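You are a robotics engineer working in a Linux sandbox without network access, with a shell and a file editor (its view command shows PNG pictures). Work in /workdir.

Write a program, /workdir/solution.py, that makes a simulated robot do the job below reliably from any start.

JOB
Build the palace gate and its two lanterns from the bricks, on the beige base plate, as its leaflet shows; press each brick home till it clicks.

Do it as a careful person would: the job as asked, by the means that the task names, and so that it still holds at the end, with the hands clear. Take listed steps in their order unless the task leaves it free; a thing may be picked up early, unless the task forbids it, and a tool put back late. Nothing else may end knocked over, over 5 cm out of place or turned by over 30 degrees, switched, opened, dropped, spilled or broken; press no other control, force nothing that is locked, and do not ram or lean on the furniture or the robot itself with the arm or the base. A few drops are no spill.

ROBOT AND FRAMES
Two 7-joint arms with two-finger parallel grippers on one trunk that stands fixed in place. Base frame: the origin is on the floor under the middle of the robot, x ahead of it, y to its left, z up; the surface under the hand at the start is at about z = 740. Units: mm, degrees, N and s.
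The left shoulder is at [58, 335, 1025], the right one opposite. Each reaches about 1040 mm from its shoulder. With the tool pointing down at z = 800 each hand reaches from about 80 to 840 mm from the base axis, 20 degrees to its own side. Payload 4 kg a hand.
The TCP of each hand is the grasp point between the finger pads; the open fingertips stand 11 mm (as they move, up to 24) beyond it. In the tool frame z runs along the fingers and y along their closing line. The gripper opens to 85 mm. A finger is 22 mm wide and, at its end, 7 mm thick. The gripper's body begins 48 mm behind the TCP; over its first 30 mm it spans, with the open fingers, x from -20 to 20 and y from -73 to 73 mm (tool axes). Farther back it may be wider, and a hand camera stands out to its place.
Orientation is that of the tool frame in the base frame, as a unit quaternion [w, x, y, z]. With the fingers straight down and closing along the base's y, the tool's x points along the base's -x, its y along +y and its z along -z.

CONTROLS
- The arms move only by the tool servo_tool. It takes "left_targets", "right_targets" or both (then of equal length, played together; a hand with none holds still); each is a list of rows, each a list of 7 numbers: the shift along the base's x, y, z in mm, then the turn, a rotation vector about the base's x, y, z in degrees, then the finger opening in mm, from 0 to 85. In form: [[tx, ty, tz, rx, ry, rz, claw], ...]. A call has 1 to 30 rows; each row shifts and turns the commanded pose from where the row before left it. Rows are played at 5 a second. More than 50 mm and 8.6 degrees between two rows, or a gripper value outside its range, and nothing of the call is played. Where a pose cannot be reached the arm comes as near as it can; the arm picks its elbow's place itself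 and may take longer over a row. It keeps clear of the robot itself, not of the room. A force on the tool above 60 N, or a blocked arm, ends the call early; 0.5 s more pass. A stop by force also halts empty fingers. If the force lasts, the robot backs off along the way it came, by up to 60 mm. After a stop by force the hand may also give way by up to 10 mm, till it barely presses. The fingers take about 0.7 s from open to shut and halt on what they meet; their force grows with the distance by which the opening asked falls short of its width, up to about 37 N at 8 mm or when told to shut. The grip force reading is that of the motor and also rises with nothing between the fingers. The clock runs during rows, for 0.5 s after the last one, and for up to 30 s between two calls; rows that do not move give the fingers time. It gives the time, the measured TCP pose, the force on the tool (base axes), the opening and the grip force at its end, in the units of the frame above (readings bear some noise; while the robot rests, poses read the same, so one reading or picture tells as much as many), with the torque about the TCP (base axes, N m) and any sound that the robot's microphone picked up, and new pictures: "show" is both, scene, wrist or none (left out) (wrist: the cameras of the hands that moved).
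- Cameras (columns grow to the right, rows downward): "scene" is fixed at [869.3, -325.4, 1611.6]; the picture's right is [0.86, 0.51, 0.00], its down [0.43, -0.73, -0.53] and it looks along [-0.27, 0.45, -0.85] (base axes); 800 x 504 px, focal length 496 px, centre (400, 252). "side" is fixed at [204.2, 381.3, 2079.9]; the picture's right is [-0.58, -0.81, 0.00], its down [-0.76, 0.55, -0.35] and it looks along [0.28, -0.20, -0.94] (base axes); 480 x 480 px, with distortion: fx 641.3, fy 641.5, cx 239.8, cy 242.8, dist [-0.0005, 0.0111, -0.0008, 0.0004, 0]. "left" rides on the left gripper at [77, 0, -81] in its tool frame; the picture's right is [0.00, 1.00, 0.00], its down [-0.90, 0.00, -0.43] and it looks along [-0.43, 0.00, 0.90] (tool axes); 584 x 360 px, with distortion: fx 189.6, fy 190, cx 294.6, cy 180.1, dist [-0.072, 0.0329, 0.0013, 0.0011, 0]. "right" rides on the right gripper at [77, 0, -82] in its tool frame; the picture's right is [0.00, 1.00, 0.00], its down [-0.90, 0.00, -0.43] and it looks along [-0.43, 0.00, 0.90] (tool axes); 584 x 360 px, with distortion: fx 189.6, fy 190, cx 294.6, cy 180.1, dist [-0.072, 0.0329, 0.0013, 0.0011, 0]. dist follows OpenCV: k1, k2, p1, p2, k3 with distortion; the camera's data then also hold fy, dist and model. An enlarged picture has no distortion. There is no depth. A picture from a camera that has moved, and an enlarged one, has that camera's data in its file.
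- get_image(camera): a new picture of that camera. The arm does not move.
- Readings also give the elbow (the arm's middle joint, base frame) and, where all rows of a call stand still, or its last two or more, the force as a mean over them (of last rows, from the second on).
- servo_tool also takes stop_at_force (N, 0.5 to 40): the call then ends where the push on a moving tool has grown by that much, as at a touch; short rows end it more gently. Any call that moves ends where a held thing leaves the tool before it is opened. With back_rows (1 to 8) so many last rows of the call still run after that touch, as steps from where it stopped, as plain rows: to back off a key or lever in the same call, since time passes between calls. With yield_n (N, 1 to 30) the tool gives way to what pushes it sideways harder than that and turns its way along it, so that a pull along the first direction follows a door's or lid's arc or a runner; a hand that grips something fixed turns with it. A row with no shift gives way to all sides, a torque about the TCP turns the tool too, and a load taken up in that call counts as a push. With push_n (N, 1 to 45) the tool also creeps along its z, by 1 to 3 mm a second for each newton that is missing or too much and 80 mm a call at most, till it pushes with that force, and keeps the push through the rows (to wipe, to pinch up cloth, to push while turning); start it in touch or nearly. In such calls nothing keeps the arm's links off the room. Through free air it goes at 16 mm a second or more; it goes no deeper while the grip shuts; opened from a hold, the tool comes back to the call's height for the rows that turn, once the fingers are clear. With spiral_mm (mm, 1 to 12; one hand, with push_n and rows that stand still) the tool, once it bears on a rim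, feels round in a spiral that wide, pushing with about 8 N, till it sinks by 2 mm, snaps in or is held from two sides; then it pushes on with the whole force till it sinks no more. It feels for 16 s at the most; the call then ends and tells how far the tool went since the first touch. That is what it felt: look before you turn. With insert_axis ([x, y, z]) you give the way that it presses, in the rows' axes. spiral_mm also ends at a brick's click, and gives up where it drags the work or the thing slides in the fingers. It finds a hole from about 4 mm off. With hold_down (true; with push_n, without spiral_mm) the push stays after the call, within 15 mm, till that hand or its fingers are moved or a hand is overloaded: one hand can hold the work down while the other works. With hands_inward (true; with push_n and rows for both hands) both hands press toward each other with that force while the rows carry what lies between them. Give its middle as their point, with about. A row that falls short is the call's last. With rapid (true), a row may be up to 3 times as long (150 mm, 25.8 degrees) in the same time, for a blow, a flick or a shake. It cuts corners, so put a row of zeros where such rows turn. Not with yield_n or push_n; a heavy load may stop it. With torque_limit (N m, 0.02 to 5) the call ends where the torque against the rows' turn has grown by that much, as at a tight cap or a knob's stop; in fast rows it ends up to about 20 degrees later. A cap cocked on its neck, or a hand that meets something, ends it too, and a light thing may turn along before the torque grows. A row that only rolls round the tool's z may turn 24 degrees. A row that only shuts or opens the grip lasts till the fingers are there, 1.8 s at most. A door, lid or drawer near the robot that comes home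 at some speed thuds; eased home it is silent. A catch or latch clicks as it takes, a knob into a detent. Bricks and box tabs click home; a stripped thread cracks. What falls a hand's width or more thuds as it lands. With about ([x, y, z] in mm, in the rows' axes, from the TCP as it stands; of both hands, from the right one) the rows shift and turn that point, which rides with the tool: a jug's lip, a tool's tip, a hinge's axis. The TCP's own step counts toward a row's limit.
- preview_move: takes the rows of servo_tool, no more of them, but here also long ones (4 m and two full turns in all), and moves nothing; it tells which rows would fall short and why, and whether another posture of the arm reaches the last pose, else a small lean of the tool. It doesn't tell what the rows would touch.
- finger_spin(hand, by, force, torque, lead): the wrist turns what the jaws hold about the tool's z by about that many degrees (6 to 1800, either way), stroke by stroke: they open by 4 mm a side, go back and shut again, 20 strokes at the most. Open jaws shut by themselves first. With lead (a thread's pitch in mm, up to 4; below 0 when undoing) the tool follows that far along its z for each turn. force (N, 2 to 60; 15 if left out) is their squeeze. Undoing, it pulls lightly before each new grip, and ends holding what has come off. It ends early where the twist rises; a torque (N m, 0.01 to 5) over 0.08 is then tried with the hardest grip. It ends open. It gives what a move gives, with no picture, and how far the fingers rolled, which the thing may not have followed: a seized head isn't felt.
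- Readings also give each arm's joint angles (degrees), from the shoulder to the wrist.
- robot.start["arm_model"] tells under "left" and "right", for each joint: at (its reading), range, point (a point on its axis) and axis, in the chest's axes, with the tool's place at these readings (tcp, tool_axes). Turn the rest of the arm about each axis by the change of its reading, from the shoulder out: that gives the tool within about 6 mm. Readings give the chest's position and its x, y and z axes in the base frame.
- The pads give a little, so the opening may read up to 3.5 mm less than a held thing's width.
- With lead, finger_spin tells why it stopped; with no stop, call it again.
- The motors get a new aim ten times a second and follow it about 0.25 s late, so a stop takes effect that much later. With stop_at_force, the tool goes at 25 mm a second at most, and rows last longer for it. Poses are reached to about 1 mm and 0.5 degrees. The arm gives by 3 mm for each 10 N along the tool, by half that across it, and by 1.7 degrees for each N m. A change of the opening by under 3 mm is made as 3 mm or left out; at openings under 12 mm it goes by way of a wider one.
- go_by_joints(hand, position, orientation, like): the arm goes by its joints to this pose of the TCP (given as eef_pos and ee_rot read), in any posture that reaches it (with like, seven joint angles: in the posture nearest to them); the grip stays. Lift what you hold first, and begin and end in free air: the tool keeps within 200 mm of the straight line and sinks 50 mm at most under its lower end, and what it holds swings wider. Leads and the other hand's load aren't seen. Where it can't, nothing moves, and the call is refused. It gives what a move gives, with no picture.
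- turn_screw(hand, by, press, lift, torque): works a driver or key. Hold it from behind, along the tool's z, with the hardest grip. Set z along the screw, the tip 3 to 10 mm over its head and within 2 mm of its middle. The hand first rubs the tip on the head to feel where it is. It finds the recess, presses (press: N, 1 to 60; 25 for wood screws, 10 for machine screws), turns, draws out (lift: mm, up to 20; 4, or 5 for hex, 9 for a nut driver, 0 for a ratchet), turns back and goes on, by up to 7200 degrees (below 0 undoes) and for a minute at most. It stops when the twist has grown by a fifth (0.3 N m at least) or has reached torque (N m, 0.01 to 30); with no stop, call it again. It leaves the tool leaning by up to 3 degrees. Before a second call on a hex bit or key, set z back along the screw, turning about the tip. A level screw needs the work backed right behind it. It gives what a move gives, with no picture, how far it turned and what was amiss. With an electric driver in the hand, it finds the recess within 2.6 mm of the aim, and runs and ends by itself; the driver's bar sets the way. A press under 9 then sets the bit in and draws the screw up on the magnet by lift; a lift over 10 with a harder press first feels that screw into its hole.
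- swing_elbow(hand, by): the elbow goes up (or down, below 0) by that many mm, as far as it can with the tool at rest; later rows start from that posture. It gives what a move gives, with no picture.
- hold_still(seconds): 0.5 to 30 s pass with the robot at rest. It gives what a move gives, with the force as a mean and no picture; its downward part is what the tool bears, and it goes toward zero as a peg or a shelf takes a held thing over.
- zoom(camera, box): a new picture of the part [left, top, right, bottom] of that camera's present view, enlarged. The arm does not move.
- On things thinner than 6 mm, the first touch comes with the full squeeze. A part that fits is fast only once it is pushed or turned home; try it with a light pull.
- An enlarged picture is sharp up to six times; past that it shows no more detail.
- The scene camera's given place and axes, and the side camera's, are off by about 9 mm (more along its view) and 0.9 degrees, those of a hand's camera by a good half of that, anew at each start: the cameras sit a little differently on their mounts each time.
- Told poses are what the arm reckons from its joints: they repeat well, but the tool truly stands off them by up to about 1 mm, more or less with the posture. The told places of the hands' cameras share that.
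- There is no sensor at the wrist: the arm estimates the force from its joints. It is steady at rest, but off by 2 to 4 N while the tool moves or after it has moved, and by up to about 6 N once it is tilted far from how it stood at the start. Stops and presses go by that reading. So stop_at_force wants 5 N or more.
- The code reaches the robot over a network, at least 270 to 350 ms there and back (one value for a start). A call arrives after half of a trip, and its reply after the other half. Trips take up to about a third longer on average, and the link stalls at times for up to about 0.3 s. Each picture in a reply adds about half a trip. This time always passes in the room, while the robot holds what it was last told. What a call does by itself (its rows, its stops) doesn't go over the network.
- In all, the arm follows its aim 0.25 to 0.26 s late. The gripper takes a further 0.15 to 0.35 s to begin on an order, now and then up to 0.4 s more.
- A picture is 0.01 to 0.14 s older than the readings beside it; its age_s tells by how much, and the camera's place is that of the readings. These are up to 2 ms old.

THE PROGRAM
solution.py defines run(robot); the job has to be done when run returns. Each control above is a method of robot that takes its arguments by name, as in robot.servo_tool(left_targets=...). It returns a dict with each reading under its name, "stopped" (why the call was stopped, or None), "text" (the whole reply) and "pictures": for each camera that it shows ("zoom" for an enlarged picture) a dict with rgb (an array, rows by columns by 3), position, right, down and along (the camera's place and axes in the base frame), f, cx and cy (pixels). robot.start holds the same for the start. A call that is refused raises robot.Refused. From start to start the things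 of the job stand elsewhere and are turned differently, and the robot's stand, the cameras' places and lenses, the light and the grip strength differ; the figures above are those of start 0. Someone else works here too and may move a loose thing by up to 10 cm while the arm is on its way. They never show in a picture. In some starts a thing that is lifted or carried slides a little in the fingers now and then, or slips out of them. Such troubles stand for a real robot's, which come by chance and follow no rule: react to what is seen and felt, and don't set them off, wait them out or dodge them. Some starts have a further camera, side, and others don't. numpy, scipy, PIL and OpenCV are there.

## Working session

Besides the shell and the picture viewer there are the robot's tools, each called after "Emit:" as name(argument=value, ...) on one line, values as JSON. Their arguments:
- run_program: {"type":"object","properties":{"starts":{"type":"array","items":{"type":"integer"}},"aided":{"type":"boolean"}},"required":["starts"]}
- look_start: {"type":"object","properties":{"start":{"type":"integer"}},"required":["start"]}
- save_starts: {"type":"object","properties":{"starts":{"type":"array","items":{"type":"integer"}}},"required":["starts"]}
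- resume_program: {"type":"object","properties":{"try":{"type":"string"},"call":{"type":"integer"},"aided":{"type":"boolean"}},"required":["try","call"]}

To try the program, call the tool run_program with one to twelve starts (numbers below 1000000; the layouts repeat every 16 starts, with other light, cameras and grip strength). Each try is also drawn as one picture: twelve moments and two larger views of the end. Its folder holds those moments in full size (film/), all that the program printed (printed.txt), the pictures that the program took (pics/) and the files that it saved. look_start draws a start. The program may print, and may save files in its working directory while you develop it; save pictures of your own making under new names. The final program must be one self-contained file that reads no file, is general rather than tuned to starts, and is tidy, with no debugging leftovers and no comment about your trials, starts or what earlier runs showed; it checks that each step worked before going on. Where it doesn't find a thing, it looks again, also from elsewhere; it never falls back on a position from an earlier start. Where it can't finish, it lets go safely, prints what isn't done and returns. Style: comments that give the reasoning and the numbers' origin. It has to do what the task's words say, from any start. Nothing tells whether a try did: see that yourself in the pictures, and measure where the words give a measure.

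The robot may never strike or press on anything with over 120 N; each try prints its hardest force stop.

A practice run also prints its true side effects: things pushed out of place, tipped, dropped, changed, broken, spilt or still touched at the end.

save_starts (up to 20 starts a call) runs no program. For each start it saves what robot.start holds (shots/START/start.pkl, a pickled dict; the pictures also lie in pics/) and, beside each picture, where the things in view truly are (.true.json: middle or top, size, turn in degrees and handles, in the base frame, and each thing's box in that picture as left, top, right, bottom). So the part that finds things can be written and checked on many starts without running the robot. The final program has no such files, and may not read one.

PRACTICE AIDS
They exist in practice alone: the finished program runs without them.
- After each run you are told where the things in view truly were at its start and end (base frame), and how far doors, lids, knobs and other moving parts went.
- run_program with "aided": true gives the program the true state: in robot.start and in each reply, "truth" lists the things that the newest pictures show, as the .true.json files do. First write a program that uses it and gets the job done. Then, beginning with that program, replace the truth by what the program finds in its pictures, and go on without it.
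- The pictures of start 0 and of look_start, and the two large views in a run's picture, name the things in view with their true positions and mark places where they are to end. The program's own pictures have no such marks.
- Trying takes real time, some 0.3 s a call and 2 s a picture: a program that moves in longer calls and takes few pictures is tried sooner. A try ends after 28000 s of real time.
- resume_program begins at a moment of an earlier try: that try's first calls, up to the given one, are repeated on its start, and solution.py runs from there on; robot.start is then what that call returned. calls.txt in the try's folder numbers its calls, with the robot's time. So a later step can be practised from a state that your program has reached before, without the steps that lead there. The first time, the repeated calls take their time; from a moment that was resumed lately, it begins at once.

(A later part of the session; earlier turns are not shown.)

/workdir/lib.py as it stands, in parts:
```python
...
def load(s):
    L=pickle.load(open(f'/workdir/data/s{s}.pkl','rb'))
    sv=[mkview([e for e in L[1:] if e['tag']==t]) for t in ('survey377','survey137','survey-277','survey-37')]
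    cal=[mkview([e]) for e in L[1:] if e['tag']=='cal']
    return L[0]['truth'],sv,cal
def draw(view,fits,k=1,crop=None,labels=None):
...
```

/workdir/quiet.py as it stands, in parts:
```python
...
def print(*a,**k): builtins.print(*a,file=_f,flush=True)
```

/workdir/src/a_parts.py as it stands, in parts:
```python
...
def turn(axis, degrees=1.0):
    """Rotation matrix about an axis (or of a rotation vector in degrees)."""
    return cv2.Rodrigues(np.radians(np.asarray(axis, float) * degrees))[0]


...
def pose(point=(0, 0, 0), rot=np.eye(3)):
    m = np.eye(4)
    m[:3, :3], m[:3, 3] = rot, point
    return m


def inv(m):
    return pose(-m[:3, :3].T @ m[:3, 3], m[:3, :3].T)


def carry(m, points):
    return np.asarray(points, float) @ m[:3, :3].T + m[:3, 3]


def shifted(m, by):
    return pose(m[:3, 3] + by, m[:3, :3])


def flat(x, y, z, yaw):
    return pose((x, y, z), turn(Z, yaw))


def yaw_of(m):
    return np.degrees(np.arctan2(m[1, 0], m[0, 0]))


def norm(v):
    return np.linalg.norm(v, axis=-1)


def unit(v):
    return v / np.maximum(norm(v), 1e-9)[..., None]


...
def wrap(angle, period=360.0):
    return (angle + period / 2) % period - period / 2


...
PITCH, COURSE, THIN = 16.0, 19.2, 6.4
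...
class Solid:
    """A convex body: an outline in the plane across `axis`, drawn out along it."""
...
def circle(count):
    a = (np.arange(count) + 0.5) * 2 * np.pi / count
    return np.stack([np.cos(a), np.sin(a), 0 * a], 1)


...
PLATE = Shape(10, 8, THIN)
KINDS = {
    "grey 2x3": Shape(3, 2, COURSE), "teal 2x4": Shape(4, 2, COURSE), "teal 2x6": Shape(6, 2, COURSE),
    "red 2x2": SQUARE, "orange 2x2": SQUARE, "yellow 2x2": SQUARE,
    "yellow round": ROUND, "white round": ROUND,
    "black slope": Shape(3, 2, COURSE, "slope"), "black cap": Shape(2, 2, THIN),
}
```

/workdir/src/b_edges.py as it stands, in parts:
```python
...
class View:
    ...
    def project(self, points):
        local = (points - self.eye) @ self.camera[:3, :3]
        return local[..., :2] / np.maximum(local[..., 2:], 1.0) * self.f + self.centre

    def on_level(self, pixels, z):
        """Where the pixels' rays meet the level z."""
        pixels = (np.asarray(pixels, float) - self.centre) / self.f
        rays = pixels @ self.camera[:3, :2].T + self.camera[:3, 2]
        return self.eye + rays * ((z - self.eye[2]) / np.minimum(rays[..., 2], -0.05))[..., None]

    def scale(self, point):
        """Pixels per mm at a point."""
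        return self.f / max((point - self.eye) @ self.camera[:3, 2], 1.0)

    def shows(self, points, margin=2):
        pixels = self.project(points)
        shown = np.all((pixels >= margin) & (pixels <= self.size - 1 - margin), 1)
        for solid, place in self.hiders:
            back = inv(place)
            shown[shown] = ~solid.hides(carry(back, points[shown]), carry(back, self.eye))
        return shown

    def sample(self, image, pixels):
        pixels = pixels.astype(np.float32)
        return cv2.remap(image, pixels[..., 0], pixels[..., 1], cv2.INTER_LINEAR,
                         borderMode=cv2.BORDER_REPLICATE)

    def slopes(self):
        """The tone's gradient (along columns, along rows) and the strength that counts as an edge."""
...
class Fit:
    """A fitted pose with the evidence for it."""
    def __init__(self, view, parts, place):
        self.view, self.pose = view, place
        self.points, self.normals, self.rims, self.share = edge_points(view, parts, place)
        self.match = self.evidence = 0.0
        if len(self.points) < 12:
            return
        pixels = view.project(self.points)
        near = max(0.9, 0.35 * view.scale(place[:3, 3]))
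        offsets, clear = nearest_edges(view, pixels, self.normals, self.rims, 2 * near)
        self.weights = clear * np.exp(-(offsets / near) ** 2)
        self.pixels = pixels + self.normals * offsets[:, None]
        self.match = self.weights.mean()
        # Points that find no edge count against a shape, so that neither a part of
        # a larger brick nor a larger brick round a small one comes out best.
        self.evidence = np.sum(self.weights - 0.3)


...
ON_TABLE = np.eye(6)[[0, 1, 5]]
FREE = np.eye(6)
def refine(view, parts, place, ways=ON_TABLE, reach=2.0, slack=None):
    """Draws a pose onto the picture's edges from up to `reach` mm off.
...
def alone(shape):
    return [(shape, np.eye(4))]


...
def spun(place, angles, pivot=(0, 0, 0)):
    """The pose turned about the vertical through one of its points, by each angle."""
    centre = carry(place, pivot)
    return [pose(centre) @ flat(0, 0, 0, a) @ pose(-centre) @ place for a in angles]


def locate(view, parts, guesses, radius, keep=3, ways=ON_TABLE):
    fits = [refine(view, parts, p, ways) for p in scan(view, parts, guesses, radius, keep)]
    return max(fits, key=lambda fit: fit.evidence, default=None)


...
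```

View /workdir/v/t.png

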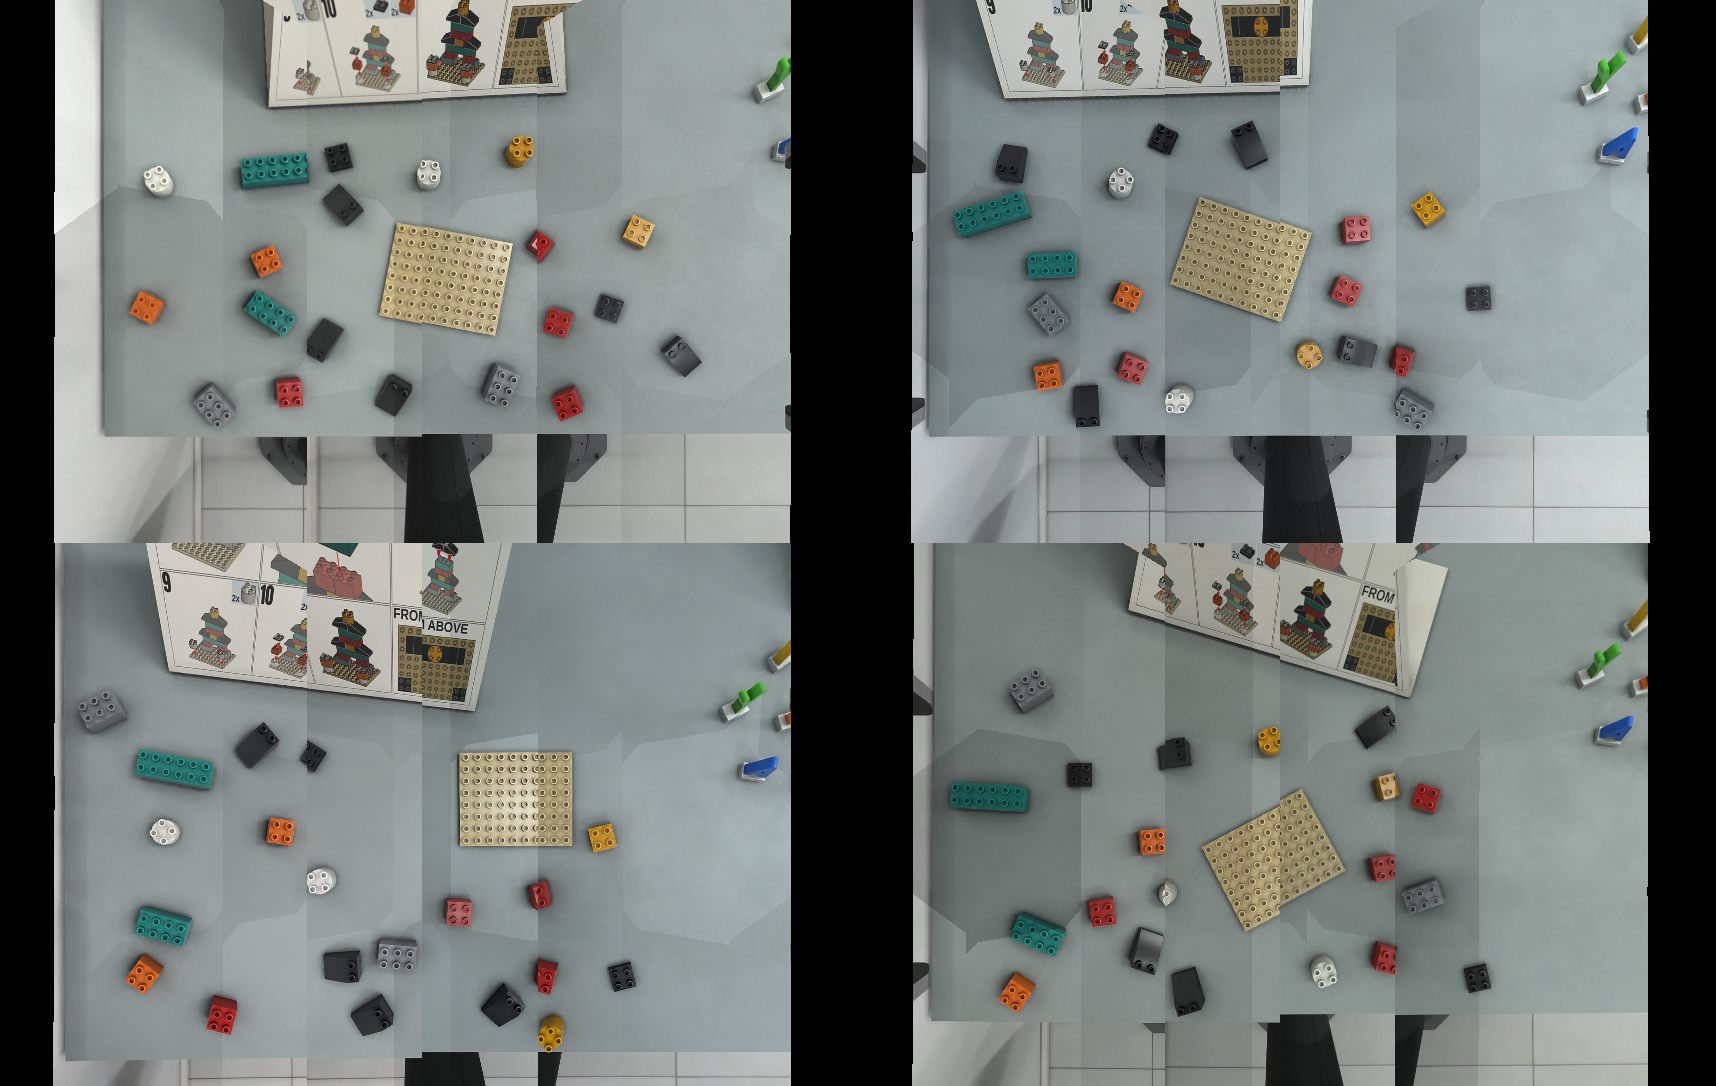

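```bash
cd /workdir; cat > src/c_find.py <<'E'


# ------------------------------------------------------------------ finding things on the table

def busy_spots(view, table):
    """Points on the table round which the picture is rich in sharp edges, the richest first."""
    gx, gy, level = view.slopes()
    sharp = np.float32(np.mean(gx * gx + gy * gy, 2) > max(0.18, 1.4 * level) ** 2)
    shrink = 0.4 / view.scale(view.on_level(view.size / 2, table))
    density = cv2.GaussianBlur(cv2.resize(sharp, None, fx=shrink, fy=shrink, interpolation=cv2.INTER_AREA),
                               (0, 0), 4.0)
    rows, columns = np.nonzero((density >= cv2.dilate(density, np.ones((9, 9)))) & (density > 0.1))
    order = np.argsort(-density[rows, columns])
    spots = view.on_level((np.stack([columns, rows], 1)[order] + 0.5) / shrink, table + COURSE * 0.7)
    return spots[view.shows(spots)]


def colours_at(view, points):
    """The picture's colours (0 to 255) at those of the points that it shows."""
    points = points[view.shows(points)]
    if not len(points):
        return np.zeros((0, 3))
    return view.sample(view.rgb, view.project(points)[None])[0].astype(float)


def colour_name(view, points, ring):
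    """The colour of a patch, or "plain" for black, grey and white; and its lightness against a ring round it."""
    inside, outside = colours_at(view, points), colours_at(view, ring)
    if min(len(inside), len(outside)) < 4:
        return None, 1.0
    light = np.median(inside.max(1)) / (np.median(outside.max(1)) + 1)
    # Gloss only pales a colour, so the more saturated half tells the hue.
    depth = np.ptp(inside, axis=1) / (inside.max(1) + 12)
    deep = depth >= np.median(depth)
    if np.median(depth[deep]) < 0.25:
        return "plain", light
    hue = cv2.cvtColor(np.float32(inside[deep].mean(0))[None, None], cv2.COLOR_RGB2HSV)[0, 0, 0]
    name, middle = min(HUES.items(), key=lambda item: abs(wrap(hue - item[1])))
    return (name if abs(wrap(hue - middle)) < 25 else None), light


def disc(radius, step=2.0):
    grid = np.mgrid[-radius:radius + 0.1:step, -radius:radius + 0.1:step, 0:1].reshape(3, -1).T
    return grid[norm(grid) <= radius]


def looks_like(view, kind, place):
    """Whether the picture has that kind's colour where such a brick would be."""
    shape, colour = KINDS[kind], kind.split()[0]
    low, high = shape.body.corners.min(0) + 2, shape.body.corners.max(0) - 2
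    grid = np.mgrid[low[0]:high[0]:9j, low[1]:high[1]:7j, low[2]:high[2]:4j].reshape(3, -1).T
    ring = carry(place, shape.middle) + circle(40) * (norm(np.array(shape.half)) + 16)
    name, light = colour_name(view, carry(place, grid[shape.body.distance(grid) < -1.5]), ring)
    if colour in HUES:
        return name == colour
    # Glare and shade shift the lightness a lot; the shapes tell these three apart anyway.
    low, high = {"black": (0, 1.0), "grey": (0.45, 1.35), "white": (0.85, 9)}[colour]
    return name == "plain" and low < light < high


class Brick:
    def __init__(self, kind, fit):
        self.kind, self.shape, self.pose = kind, KINDS[kind], fit.pose
        self.quality = fit.match * fit.share

    @property
    def middle(self):
        return carry(self.pose, self.shape.middle)

    def distance(self, points):
        return self.shape.body.distance(carry(inv(self.pose), points))


def identify(view, spot, table):
    """The upright brick at a spot, if any."""
    colour, _ = colour_name(view, spot + disc(12), spot + circle(24) * 45)
    best, evidence = None, 0
    for kind, shape in KINDS.items():
        own = kind.split()[0]
        if colour != (own if own in HUES else "plain"):
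            continue
        # Steps of yaw that move a corner by 4 mm. A spot lies over the studs rather than the middle.
        angles = np.arange(0, shape.symmetry, np.degrees(4 / norm(np.array(shape.half))))
        pivot = shape.studs.mean(0) * (0.5, 0, 0)
        guesses = spun(flat(spot[0] - pivot[0], spot[1], table, 0), angles, pivot)
        fit = locate(view, alone(shape), guesses, 0.6 * shape.half[0] + 8, keep=2)
        if fit and fit.evidence > evidence and fit.match > 0.45 and looks_like(view, kind, fit.pose):
            best, evidence = Brick(kind, fit), fit.evidence
    return best


def find_bricks(view, table, wanted):
    """The bricks in a picture; `wanted` tells which spots are worth a search."""
    found = []
    for spot in busy_spots(view, table):
        if wanted(spot) and all(b.distance([*spot[:2], table + 3]) > 4 for b in found):
            found += filter(None, [identify(view, spot, table)])
    return found


def distinct(bricks):
    """Of bricks that overlap, the best seen."""
    kept = []
    for brick in sorted(bricks, key=lambda b: -b.quality):
        if all(min(k.distance(brick.middle), brick.distance(k.middle)) > 8 for k in kept):
            kept.append(brick)
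    return kept


# A map of the table in the base frame, as far as the arms reach.
CELL = 3.0
MAP = np.mgrid[200:1100:CELL, -750:750:CELL].transpose(1, 2, 0)


def from_above(view, z):
    """The picture laid on the map at a level, and where it shows anything."""
    points = np.dstack([MAP, np.full(MAP.shape[:2], z)])
    shown = view.shows(points.reshape(-1, 3), 4).reshape(MAP.shape[:2])
    smooth = cv2.GaussianBlur(np.float32(view.rgb), (0, 0), 1.2)
    return view.sample(smooth, view.project(points)), shown


def beige_patches(views, table):
    """(x, y, yaw) of the beige patches that are large enough to be the plate, the largest first."""
    mask = np.zeros(MAP.shape[:2], np.uint8)
    for view in views:
        rgb, shown = from_above(view, table + THIN + 2)
        hue, depth, _ = cv2.split(cv2.cvtColor(rgb, cv2.COLOR_RGB2HSV))
        mask |= shown & (hue > 30) & (hue < 62) & (depth > 0.16) & (depth < 0.6)
    mask = cv2.morphologyEx(mask, cv2.MORPH_CLOSE, np.ones((3, 3)))
    mask = cv2.morphologyEx(mask, cv2.MORPH_OPEN, cv2.getStructuringElement(cv2.MORPH_ELLIPSE, (7, 7)))
    patches = []
    outlines = cv2.findContours(mask, cv2.RETR_EXTERNAL, cv2.CHAIN_APPROX_SIMPLE)[0]
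    for outline in sorted(outlines, key=cv2.contourArea, reverse=True):
        if cv2.contourArea(outline) * CELL ** 2 > 0.2 * 4 * np.prod(PLATE.half):
            centre, sides, angle = cv2.minAreaRect(np.float32(MAP[outline[:, 0, 1], outline[:, 0, 0]]))
            patches.append((*centre, angle + 90 * (sides[0] < sides[1])))
    return patches


def best_row(view, parts, fit):
    """The studs fit as well when shifted by a row; the outline and the built bricks decide."""
    for _ in range(4):
        steps = [pose((i * PITCH, j * PITCH, 0)) for i in (-1, 0, 1) for j in (-1, 0, 1) if i or j]
        other = max((Fit(view, parts, fit.pose @ step) for step in steps), key=lambda f: f.match)
        if other.match < fit.match + 0.01:
            break
        fit = other
    return fit


def find_bare_plate(view, table):
    """The plate's free pose in a picture from a camera that may sit 15 mm off its told place."""
    best = None
    for x, y, yaw in beige_patches([view], table)[:2]:
        for depth in (0, -7, 7, -14, 14):
            guess = flat(x, y, table, yaw)
            guess = shifted(guess, depth * unit(guess[:3, 3] - view.eye))
            fit = locate(view, alone(PLATE), spun(guess, (-4, -2, 0, 2, 4)), 12, 1, FREE[[0, 1, 2, 5]])
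            if fit and (best is None or fit.evidence > best.evidence):
                best = fit
            if best and best.match > 0.75:
                break
    if best is None or best.match < 0.4:
        return None
    best = best_row(view, alone(PLATE), refine(view, alone(PLATE), best.pose, FREE, 1.0))
    best = refine(view, alone(PLATE), best.pose, FREE, 0.7)
    return best if best.match > 0.6 else None


def mount_error(fits, table):
    """How a hand's camera sits off its told pose, and the plate's pose, from views of the plate from all round."""
    def misfit(p):
        error, plate = pose(p[:3], turn(p[3:6])), flat(p[6], p[7], table, p[8])
        rows = [p[:3] / 6, p[3:6] / 0.6]    # the mounts' stated scatter
        for fit in fits:
            seen = fit.view.camera @ error @ inv(fit.view.camera) @ fit.pose
            tilt = np.degrees(seen[:2, 2])
            rows += [(seen[:3, 3] - plate[:3, 3]) / 0.4, tilt / 0.15, [wrap(yaw_of(seen) - p[8], 180) / 0.1]]
        return np.concatenate(rows)

    first = fits[0].pose
    result = least_squares(misfit, [0, 0, 0, 0, 0, 0, *first[:2, 3], yaw_of(first)])
    p = result.x
    return pose(p[:3], turn(p[3:6])), flat(p[6], p[7], table, p[8]), np.abs(result.fun[6:]).max()


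def step_map(views, table, axis, before, beyond):
    """How much lighter (log) the map is some cells beyond each cell than some before it, along x or y."""
    total, count = np.zeros((2, *MAP.shape[:2]), np.float32)
    for view in views:
        rgb, shown = from_above(view, table)
        light = np.log(rgb.mean(2) + 10)
        both = np.roll(shown, -beyond, axis) & np.roll(shown, before, axis)
        total += both * np.clip(np.roll(light, -beyond, axis) - np.roll(light, before, axis), -0.25, 0.25)
        count += both
    return total / np.maximum(count, 1)


def best_line(image, length, angles, allowed):
    """The stretch (mean value, middle, yaw) along which a map is highest."""
    best, half = (-np.inf, None, None), int(length / CELL / 2)
    for angle in angles:
        kernel = np.zeros((2 * half + 1,) * 2, np.float32)
        cells = np.round(half + np.arange(-half, half + 1)[:, None] * turn(Z, angle)[:2, 0]).astype(int)
        np.add.at(kernel, tuple(cells.T), 1 / len(cells))
        score = np.where(allowed, cv2.filter2D(image, -1, kernel, borderType=cv2.BORDER_CONSTANT), -np.inf)
        at = np.unravel_index(score.argmax(), score.shape)
        best = max(best, (score[at], MAP[at], angle), key=lambda item: item[0])
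    return best


# The leaflet is an A3 tent card whose pages lean by 20 degrees; x points from its front foot to its back.
LEAFLET_WIDTH = 420.0
LEAFLET = Solid([(0, 0), (204, 0), (102, 280)], 1, -LEAFLET_WIDTH / 2, LEAFLET_WIDTH / 2)


def find_leaflet(views, table, plate):
    """The leaflet's pose: its foot is the long line with white paper beyond and darker table before it."""
    steps = np.minimum(step_map(views, table, 0, 2, 1), step_map(views, table, 0, 8, 1))
    score, middle, yaw = best_line(steps, LEAFLET_WIDTH, np.arange(50, 130.1, 1.0), MAP[..., 0] > plate[0])
    return flat(*middle, table, yaw - 90) if score > 0.1 else None


def find_wall(views, table, side, beyond):
    """The pose (y into the wall) of a wall along the table's left (+1) or right (-1) end, if there is one."""
    steps = np.abs(step_map(views, table, 1, 2, 2))
    allowed = (np.abs(MAP[..., 0] - 600) < CELL) & (MAP[..., 1] * side > beyond)
    score, middle, yaw = best_line(steps, 300, np.arange(-8, 8.1, 1.0), allowed)
    return flat(*middle, table, yaw + 90 - 90 * side) if score > 0.1 else None, score
E
python3 - <<'E'
p='/workdir/src/a_parts.py'; s=open(p).read()
s+='''HUES = {"red": 1, "orange": 22, "yellow": 39, "teal": 176}     # degrees, as the cameras show the bricks
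'''
open(p,'w').write(s)
E
cat > t7.py <<'E'
from lib import *
import sys,collections
np.set_printoptions(precision=1,suppress=True,linewidth=150)
W={}
NAMES={'grey two-by-three':'grey 2x3','red two-by-two':'red 2x2','teal two-by-six':'teal 2x6','teal two-by-four':'teal 2x4','black two-by-three sloped':'black slope','yellow two-by-two':'yellow 2x2','yellow round':'yellow round','white round':'white round'}
NEED={'grey 2x3':2,'red 2x2':4,'teal 2x6':1,'teal 2x4':1,'black slope':4,'yellow 2x2':1,'yellow round':1,'white round':2,'orange 2x2':2,'black cap':2}
for s in range(16):
    T,sv,cal=load(s); t=time.time()
    pat=beige_patches(sv,740)
    fits=[find_bare_plate(v,740) for v in cal]; out=''
    for h in ('left','right'):
        E,pl,worst=mount_error([f for f in fits if f and f.view.hand==h],740); out+=' %.1f'%worst
        for v in sv:
            if v.hand==h: v.camera=v.camera@E
        W.setdefault(s,{})[h]=E
    t1=time.time(); lf=find_leaflet(sv,740,pl[:3,3])
    want=lambda p:PLATE.body.distance(carry(inv(pl),[*p[:2],743]))>8 and p[0]>270 and (lf is None or LEAFLET.distance(carry(inv(lf),[*p[:2],741]))>10)
    B=distinct([b for v in sv for b in find_bricks(v,740,want)])
    t2=time.time()
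    wl,sc=find_wall(sv[:1],740,1,max(b.middle[1] for b in B)+20); wr,sr=find_wall(sv[2:3],740,-1,max(-b.middle[1] for b in B)+20)
    cnt=collections.Counter(b.kind for b in B); bad={k:cnt[k]-n for k,n in NEED.items() if cnt[k]!=n}
    err=[]
    for x in T[1:]:
        k=NAMES.get(x['name'][:-6]); 
        if k is None: continue
        b=min((b for b in B if b.kind==k),key=lambda b:norm(b.middle[:2]-x['centre'][:2])); err.append((norm(b.middle[:2]-x['centre'][:2]),abs(wrap(yaw_of(b.pose)-x['yaw'],min(180,b.shape.symmetry)))))
    print(s,'patch',np.array(pat[0][:2])-T[0]['centre'][:2],len(pat),'cal',sum(f is not None for f in fits),out,'leaf',lf is not None and (lf[:2,3],round(yaw_of(lf))),'wall',wl is not None and (wl[1,3],round(yaw_of(wl))),'%.2f %.2f'%(sc,sr),bad,'q %.2f'%min(b.quality for b in B),'err',np.max(err,0),'t %.0f %.0f'%(t1-t,t2-t1))
    W[s].update(plate=pl,leaflet=lf,wall=wl,bricks=[(b.kind,b.pose,b.quality) for b in B])
pickle.dump(W,open('data/world.pkl','wb'))
E
python3 t7.py 2>&1 | sed 's/np.float64//g; s/array//g'; python3 -c "
import pickle;s=pickle.load(open('shots/0/start.pkl','rb'));m=s['arm_model']
import json
for h in m:
  print(h); print(json.dumps(m[h],default=list)[:1500])"
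```

```text
0 patch [ 1.3 -2.6] 2 cal 6  1.2 1.0 leaf (([881., 183.]), 13) wall ((543.0), -1) 0.25 0.04 {} q 0.58 err [4.1 1.3] t 1 6
1 patch [-1.6  3.7] 2 cal 6  1.4 0.5 leaf (([887., 120.]), 14) wall ((495.0), -1) 0.25 0.02 {} q 0.66 err [4.4 0.8] t 1 9
2 patch [3.7 1.3] 2 cal 6  1.3 0.7 leaf (([857.,  54.]), 3) wall ((498.0), -1) 0.25 0.04 {} q 0.63 err [17.4  1.3] t 1 6
Traceback (most recent call last):
  File "/workdir/t7.py", line 26, in <module>
    b=min((b for b in B if b.kind==k),key=lambda b:norm(b.middle[:2]-x['centre'][:2])); err.append((norm(b.middle[:2]-x['centre'][:2]),abs(wrap(yaw_of(b.pose)-x['yaw'],min(180,b.shape.symmetry)))))
ValueError: min() iterable argument is empty
left
{"at": [-23.33, 23.23, -48.76, 86.26, 17.68, 78.58, 153.49], "range": [[-175.0, 175.0], [-126.0, 126.0], [-175.0, 175.0], [2.0, 145.0], [-175.0, 175.0], [-117.0, 117.0], [-175.0, 175.0]], "point": [[60.0, 330.0, -128.4], [57.9, 334.9, 0.0], [131.5, 373.6, 193.3], [205.4, 400.9, 388.5], [385.5, 303.7, 348.8], [478.2, 257.0, 327.7], [478.0, 257.1, 160.3]], "axis": [[0.0, 0.0, -1.0], [-0.396, 0.9183, 0.0], [0.3622, 0.1562, 0.9189], [0.3734, 0.879, -0.2966], [0.8758, -0.4394, -0.1995], [0.4486, 0.8937, 0.0011], [-0.0009, 0.0016, -1.0]], "slides": [false, false, false, false, false, false, false], "tcp": [477.9, 257.3, 18.2], "tool_axes": [[-1.0, 0.0025, 0.0009], [0.0025, 1.0, 0.0016], [-0.0009, 0.0016, -1.0]]}
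right
{"at": [-6.46, 32.4, -45.98, 76.26, 22.92, 80.72, 141.47], "range": [[-175.0, 175.0], [-126.0, 126.0], [-175.0, 175.0], [2.0, 145.0], [-175.0, 175.0], [-117.0, 117.0], [-175.0, 175.0]], "point": [[60.0, -330.0, -128.4], [59.4, -335.3, 0.0], [170.7, -354.4, 177.6], [279.4, -362.2, 357.7], [436.8, -229.1, 326.6], [518.4, -163.8, 309.5], [518.2, -163.5, 142.0]], "axis": [[0.0, 0.0, 1.0], [0.1126, 0.9936, 0.0], [-0.5325, 0.0603, -0.8443], [-0.525, 0.7589, 0.3853], [-0.7715, -0.6155, 0.1612], [-0.6235, 0.7818, 0.0011], [0.0007, -0.0009, 1.0]], "slides": [false, false, false, false, false, false, false], "tcp": [518.1, -163.4, 0.0], "tool_axes": [[-1.0, -0.0007, 0.0007], [-0.0007, 1.0, 0.0009], [-0.0007, 0.0009, -1.0]]}
```

```bash
cd /workdir; python3 - <<'E'
s=open('t7.py').read()
s=s.replace("b=min((b for b in B if b.kind==k),key=lambda b:norm(b.middle[:2]-x['centre'][:2])); err","b=min(B,key=lambda b:norm(b.middle[:2]-x['centre'][:2])+100*(b.kind!=k))\n        if norm(b.middle[:2]-x['centre'][:2])>3: print('    ',k,x['centre'],x['yaw'],'got',b.kind,b.middle,round(yaw_of(b.pose)),'%.2f'%b.quality)\n        err")
s=s.replace("for s in range(16):","for s in map(int,sys.argv[1:]) if sys.argv[1:] else range(16):")
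s=s.replace("pickle.dump(W,open('data/world.pkl','wb'))","if not sys.argv[1:]: pickle.dump(W,open('data/world.pkl','wb'))")
open('t7.py','w').write(s)
E
python3 t7.py 2>&1 | sed 's/np.float64//g; s/array//g'
```

```text
     black slope [768.0, 39.0, 752.0] -94.0 got black slope [765.9  42.5 749.6] -93 0.80
0 patch [ 1.3 -2.6] 2 cal 6  1.2 1.0 leaf (([881., 183.]), 13) wall ((543.0), -1) 0.25 0.04 {} q 0.58 err [4.1 1.3] t 1 5
     grey 2x3 [451.0, -25.0, 752.0] 55.0 got grey 2x3 [449.7 -28.2 749.6] 55 0.73
     grey 2x3 [673.0, 123.0, 752.0] 127.0 got grey 2x3 [670.3 121.6 749.6] 127 0.82
     red 2x2 [488.0, -154.0, 752.0] -100.0 got red 2x2 [ 485.5 -157.6  749.6] 81 0.77
     red 2x2 [537.0, -41.0, 752.0] -51.0 got red 2x2 [535.2 -43.6 749.6] 39 0.76
     yellow 2x2 [564.0, -209.0, 752.0] -62.0 got yellow 2x2 [ 562.  -211.7  749.6] 28 0.88
     black slope [605.0, 113.0, 752.0] 96.0 got black slope [602.3 110.8 749.6] 96 0.73
     yellow round [597.0, -292.0, 752.0] -135.0 got yellow round [ 595.6 -294.8  749.6] 46 0.78
1 patch [-1.6  3.7] 2 cal 6  1.4 0.5 leaf (([887., 120.]), 14) wall ((495.0), -1) 0.25 0.02 {} q 0.66 err [4.4 0.8] t 1 9
     red 2x2 [546.0, -145.0, 752.0] -108.0 got red 2x2 [ 549.1 -145.2  749.6] 72 0.84
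     teal 2x6 [751.0, 252.0, 752.0] 96.0 got teal 2x6 [749.3 269.3 749.6] 96 0.64
2 patch [3.7 1.3] 2 cal 6  1.3 0.7 leaf (([857.,  54.]), 3) wall ((498.0), -1) 0.25 0.04 {} q 0.63 err [17.4  1.3] t 1 6
     black slope [444.0, 356.0, 752.0] 98.0 got teal 2x6 [462.6 296.2 749.6] 103 0.51
     teal 2x4 [466.0, 280.0, 752.0] -77.0 got teal 2x6 [462.6 296.2 749.6] 103 0.51
3 patch [-2.4  1. ] 1 cal 6  1.3 0.9 leaf (([761., 141.]), -8) wall ((495.0), -1) 0.25 0.04 {'teal 2x6': 1, 'teal 2x4': -1, 'black slope': -1} q 0.51 err [62.6  5.1] t 1 3
     teal 2x6 [634.0, 421.0, 752.0] 87.0 got teal 2x6 [634.2 437.9 749.6] 87 0.63
4 patch [-1.9  6.3] 2 cal 6  1.4 0.7 leaf (([884.,  87.]), -16) wall ((498.0), -1) 0.25 0.03 {} q 0.63 err [16.9  0.8] t 1 6
5 patch [2.8 0.8] 2 cal 6  1.6 1.2 leaf (([869., 225.]), 2) wall ((546.0), -1) 0.25 0.04 {'grey 2x3': 1} q 0.15 err [3.  0.6] t 1 6
     red 2x2 [520.0, -188.0, 752.0] -78.0 got red 2x2 [ 522.8 -186.8  749.6] 11 0.73
     red 2x2 [610.0, -171.0, 752.0] -100.0 got red 2x2 [ 613.1 -170.8  749.6] 79 0.76
     yellow 2x2 [663.0, -110.0, 752.0] -125.0 got yellow 2x2 [ 666.2 -110.6  749.6] 54 0.83
     teal 2x4 [668.0, 353.0, 752.0] -96.0 got teal 2x6 [668.2 368.5 749.6] 84 0.55
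6 patch [4.8 2.6] 2 cal 6  1.6 1.1 leaf (([881.,  57.]), -4) wall ((495.0), -1) 0.25 0.04 {'teal 2x6': 1, 'teal 2x4': -1} q 0.55 err [15.5  1.1] t 1 6
     grey 2x3 [497.0, 78.0, 752.0] -161.0 got grey 2x3 [493.3  75.5 749.6] 19 0.79
     red 2x2 [534.0, -94.0, 752.0] -91.0 got red 2x2 [531.7 -96.1 749.6] 0 0.72
     teal 2x6 [770.0, 289.0, 752.0] 81.0 got teal 2x6 [768.  272.2 749.6] 81 0.62
     black slope [439.0, -28.0, 752.0] 83.0 got black slope [435.8 -30.8 749.6] 84 0.70
     yellow 2x2 [648.0, -135.0, 752.0] -55.0 got yellow 2x2 [ 643.5 -136.1  749.6] 35 0.81
     red 2x2 [429.0, -232.0, 752.0] -72.0 got red 2x2 [ 425.8 -235.1  749.6] 18 0.88
7 patch [-1.7 -2.9] 2 cal 6  0.7 1.0 leaf (([887., 159.]), -10) wall ((495.0), -1) 0.25 0.03 {'black cap': -1} q 0.62 err [16.9  1. ] t 1 6
     black slope [561.0, -258.0, 752.0] -71.0 got black slope [ 559.9 -260.8  749.6] -71 0.54
8 patch [-4.2 -1.9] 2 cal 6  0.8 1.2 leaf (([806., 237.]), -2) wall False 0.08 0.05 {} q 0.52 err [3.  0.6] t 1 6
     teal 2x6 [694.0, 378.0, 752.0] 98.0 got teal 2x6 [691.3 394.5 749.6] 97 0.66
9 patch [4. 0.] 2 cal 6  1.2 1.0 leaf (([875., 162.]), -8) wall ((498.0), -2) 0.25 0.03 {} q 0.61 err [16.7  0.8] t 1 6
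     red 2x2 [357.0, -103.0, 752.0] -72.0 got red 2x2 [ 361.3 -103.5  749.6] 19 0.65
     red 2x2 [568.0, -186.0, 752.0] -93.0 got red 2x2 [ 571.  -187.   749.6] 87 0.79
     black slope [427.0, -108.0, 752.0] 25.0 got black slope [ 430.5 -108.3  749.6] 25 0.51
     black slope [386.0, -17.0, 752.0] 119.0 got black slope [387.7 -20.1 749.6] 120 0.77
     red 2x2 [371.0, 273.0, 752.0] 97.0 got red 2x2 [373.6 270.1 749.6] 8 0.79
     black slope [382.0, 340.0, 752.0] -172.0 got black slope [383.3 337.  749.6] -171 0.79
     yellow round [636.0, -151.0, 752.0] 112.0 got yellow round [ 639.  -152.   749.6] 22 0.75
     white round [378.0, 177.0, 752.0] 164.0 got white round [378.  173.  749.6] 74 0.76
10 patch [ 3.8 -6.3] 2 cal 6  2.2 1.6 leaf (([761., 108.]), 5) wall ((495.0), 0) 0.25 0.07 {} q 0.51 err [4.3 1.9] t 1 4
     black slope [358.0, -55.0, 752.0] 138.0 got black slope [357.  -57.9 749.6] 138 0.84
11 patch [ 2.  -1.5] 2 cal 6  0.6 0.5 leaf (([788., 189.]), -7) wall ((543.0), 0) 0.25 0.05 {'black slope': 1} q 0.23 err [3.1 1.1] t 1 4
     teal 2x4 [566.0, 309.0, 752.0] -88.0 got teal 2x6 [565.5 324.9 749.6] 93 0.55
12 patch [3.1 4.7] 2 cal 6  0.7 1.2 leaf (([827., -12.]), 10) wall ((495.0), 0) 0.25 0.04 {'teal 2x6': 1, 'teal 2x4': -1} q 0.55 err [15.9  1.2] t 1 5
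     teal 2x4 [464.0, 391.0, 752.0] -112.0 got teal 2x4 [463.2 394.  749.6] 68 0.90
     black slope [443.0, 248.0, 752.0] -18.0 got black slope [442.1 250.9 749.6] -18 0.76
13 patch [-1.  -6.9] 2 cal 6  1.4 1.1 leaf (([845.,  72.]), -16) wall ((546.0), -1) 0.25 0.03 {} q 0.66 err [3.1 0.7] t 1 5
     grey 2x3 [617.0, -182.0, 752.0] 0.0 got grey 2x3 [ 619.7 -183.8  749.6] 180 0.90
14 patch [2. 2.] 3 cal 6  0.8 0.6 leaf (([752., -57.]), 17) wall ((543.0), -1) 0.25 0.05 {} q 0.61 err [3.2 1.2] t 1 4
     teal 2x4 [550.0, 291.0, 752.0] -85.0 got teal 2x6 [548.8 305.6 749.6] 95 0.53
15 patch [ 0.2 -2.3] 2 cal 6  0.8 0.7 leaf (([890., 135.]), -7) wall ((495.0), -1) 0.25 0.04 {'teal 2x6': 1, 'teal 2x4': -1} q 0.53 err [14.7  1. ] t 1 6
```

```bash
cd /workdir; python3 - <<'E'
p='src/c_find.py'; s=open(p).read()
old=s[s.index("def best_row("):s.index("def find_bare_plate")]
s=s.replace(old,"")
s=s.replace("class Brick:",'''def best_row(view, parts, fit, ways=ON_TABLE):
    """Studs fit about as well when shifted by a row; the outlines decide."""
    for _ in range(4):
        steps = [pose((i * PITCH, j * PITCH, 0)) for i in (-1, 0, 1) for j in (-1, 0, 1) if i or j]
        other = max((Fit(view, parts, fit.pose @ step) for step in steps), key=lambda f: f.evidence)
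        if other.evidence < 0.7 * fit.evidence:
            break
        other = refine(view, parts, other.pose, ways, 1.0)
        if other.match < fit.match + 0.01:
            break
        fit = other
    return fit


class Brick:''')
s=s.replace('''0.6 * shape.half[0] + 8, keep=2)
''','''0.7 * shape.half[0] + 7, keep=2)
        if fit and len(shape.studs) > 4:
            fit = best_row(view, alone(shape), fit)
''')
s=s.replace('''    best = best_row(view, alone(PLATE), refine(view, alone(PLATE), best.pose, FREE, 1.0))
''','''    best = best_row(view, alone(PLATE), refine(view, alone(PLATE), best.pose, FREE, 1.0), FREE)
''')
s=s.replace('''    for spot in busy_spots(view, table):
        if wanted(spot) and all(b.distance([*spot[:2], table + 3]) > 4 for b in found):
            found += filter(None, [identify(view, spot, table)])
    return found
''','''    for spot in busy_spots(view, table):
        if wanted(spot) and all(b.distance([*spot[:2], table + 3]) > 4 for b in found):
            found += filter(None, [identify(view, spot, table)])
    return [b for b in found if b.quality > 0.4]
''')
s=s.replace('''    best, evidence = None, 0
    for kind, shape in KINDS.items():''','''    best, evidence = None, -np.inf
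    for kind, shape in KINDS.items():''')
open(p,'w').write(s)
p='src/b_edges.py'; s=open(p).read()
s=s.replace("np.sum(self.weights - 0.3)","np.sum(self.weights - 0.35)")
open(p,'w').write(s)
E
sed -i 's/>3: print/>5: print/' t7.py; python3 t7.py 2>&1 | sed 's/np.float64//g; s/array//g' | sed 's/patch.*wall//'; cat > t8.py <<'E'
from lib import *
import sys
W=pickle.load(open('data/world.pkl','rb'))
s=int(sys.argv[1]); T,sv,cal=load(s); ims=[]
for v in sv:
    v.camera=v.camera@W[s][v.hand]
    B=W[s]['bricks']; fits=[Fit(v,alone(KINDS[k]),p) for k,p,q in B]
    im=draw(v,fits,1,labels=['%s %.2f'%(k,q) for k,p,q in B])
    for p in v.project(busy_spots(v,740)): cv2.drawMarker(im,tuple(p.astype(int)),(0,0,255),0,12,2)
    ims.append(cv2.resize(im[:,100:1300],None,fx=.75,fy=.75,interpolation=cv2.INTER_AREA))
cv2.imwrite('v/t.png',np.vstack([np.hstack(ims[i:i+2]) for i in range(0,len(ims),2)]))
E
python3 t8.py 7
```

```text
0  ((543.0), -1) 0.25 0.04 {} q 0.58 err [4.1 1.3] t 1 6
1  ((495.0), -1) 0.25 0.02 {} q 0.66 err [4.4 0.8] t 1 10
2  ((498.0), -1) 0.25 0.04 {} q 0.63 err [3.1 1.3] t 1 7
3  ((495.0), -1) 0.25 0.04 {} q 0.59 err [1.7 0.5] t 1 4
4  ((498.0), -1) 0.25 0.03 {} q 0.66 err [2.5 0.8] t 1 8
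5  ((546.0), -1) 0.25 0.04 {} q 0.59 err [3.  0.6] t 1 7
6  ((495.0), -1) 0.25 0.04 {} q 0.70 err [3.3 1.1] t 1 7
7  ((495.0), -1) 0.25 0.03 {'black cap': -1} q 0.69 err [4.7 1. ] t 1 7
8  False 0.08 0.05 {} q 0.52 err [3.  0.6] t 1 7
9  ((498.0), -2) 0.25 0.03 {} q 0.61 err [2.7 0.8] t 1 8
10  ((495.0), 0) 0.25 0.07 {} q 0.51 err [4.3 1.9] t 1 5
11  ((543.0), 0) 0.25 0.05 {} q 0.72 err [3.1 1.1] t 1 5
12  ((495.0), 0) 0.25 0.04 {} q 0.61 err [3.  1.2] t 1 6
13  ((546.0), -1) 0.25 0.03 {} q 0.66 err [3.1 0.7] t 1 7
14  ((543.0), -1) 0.25 0.05 {} q 0.61 err [3.2 1.2] t 1 5
15  ((495.0), -1) 0.25 0.04 {} q 0.55 err [2.4 1. ] t 1 7
```

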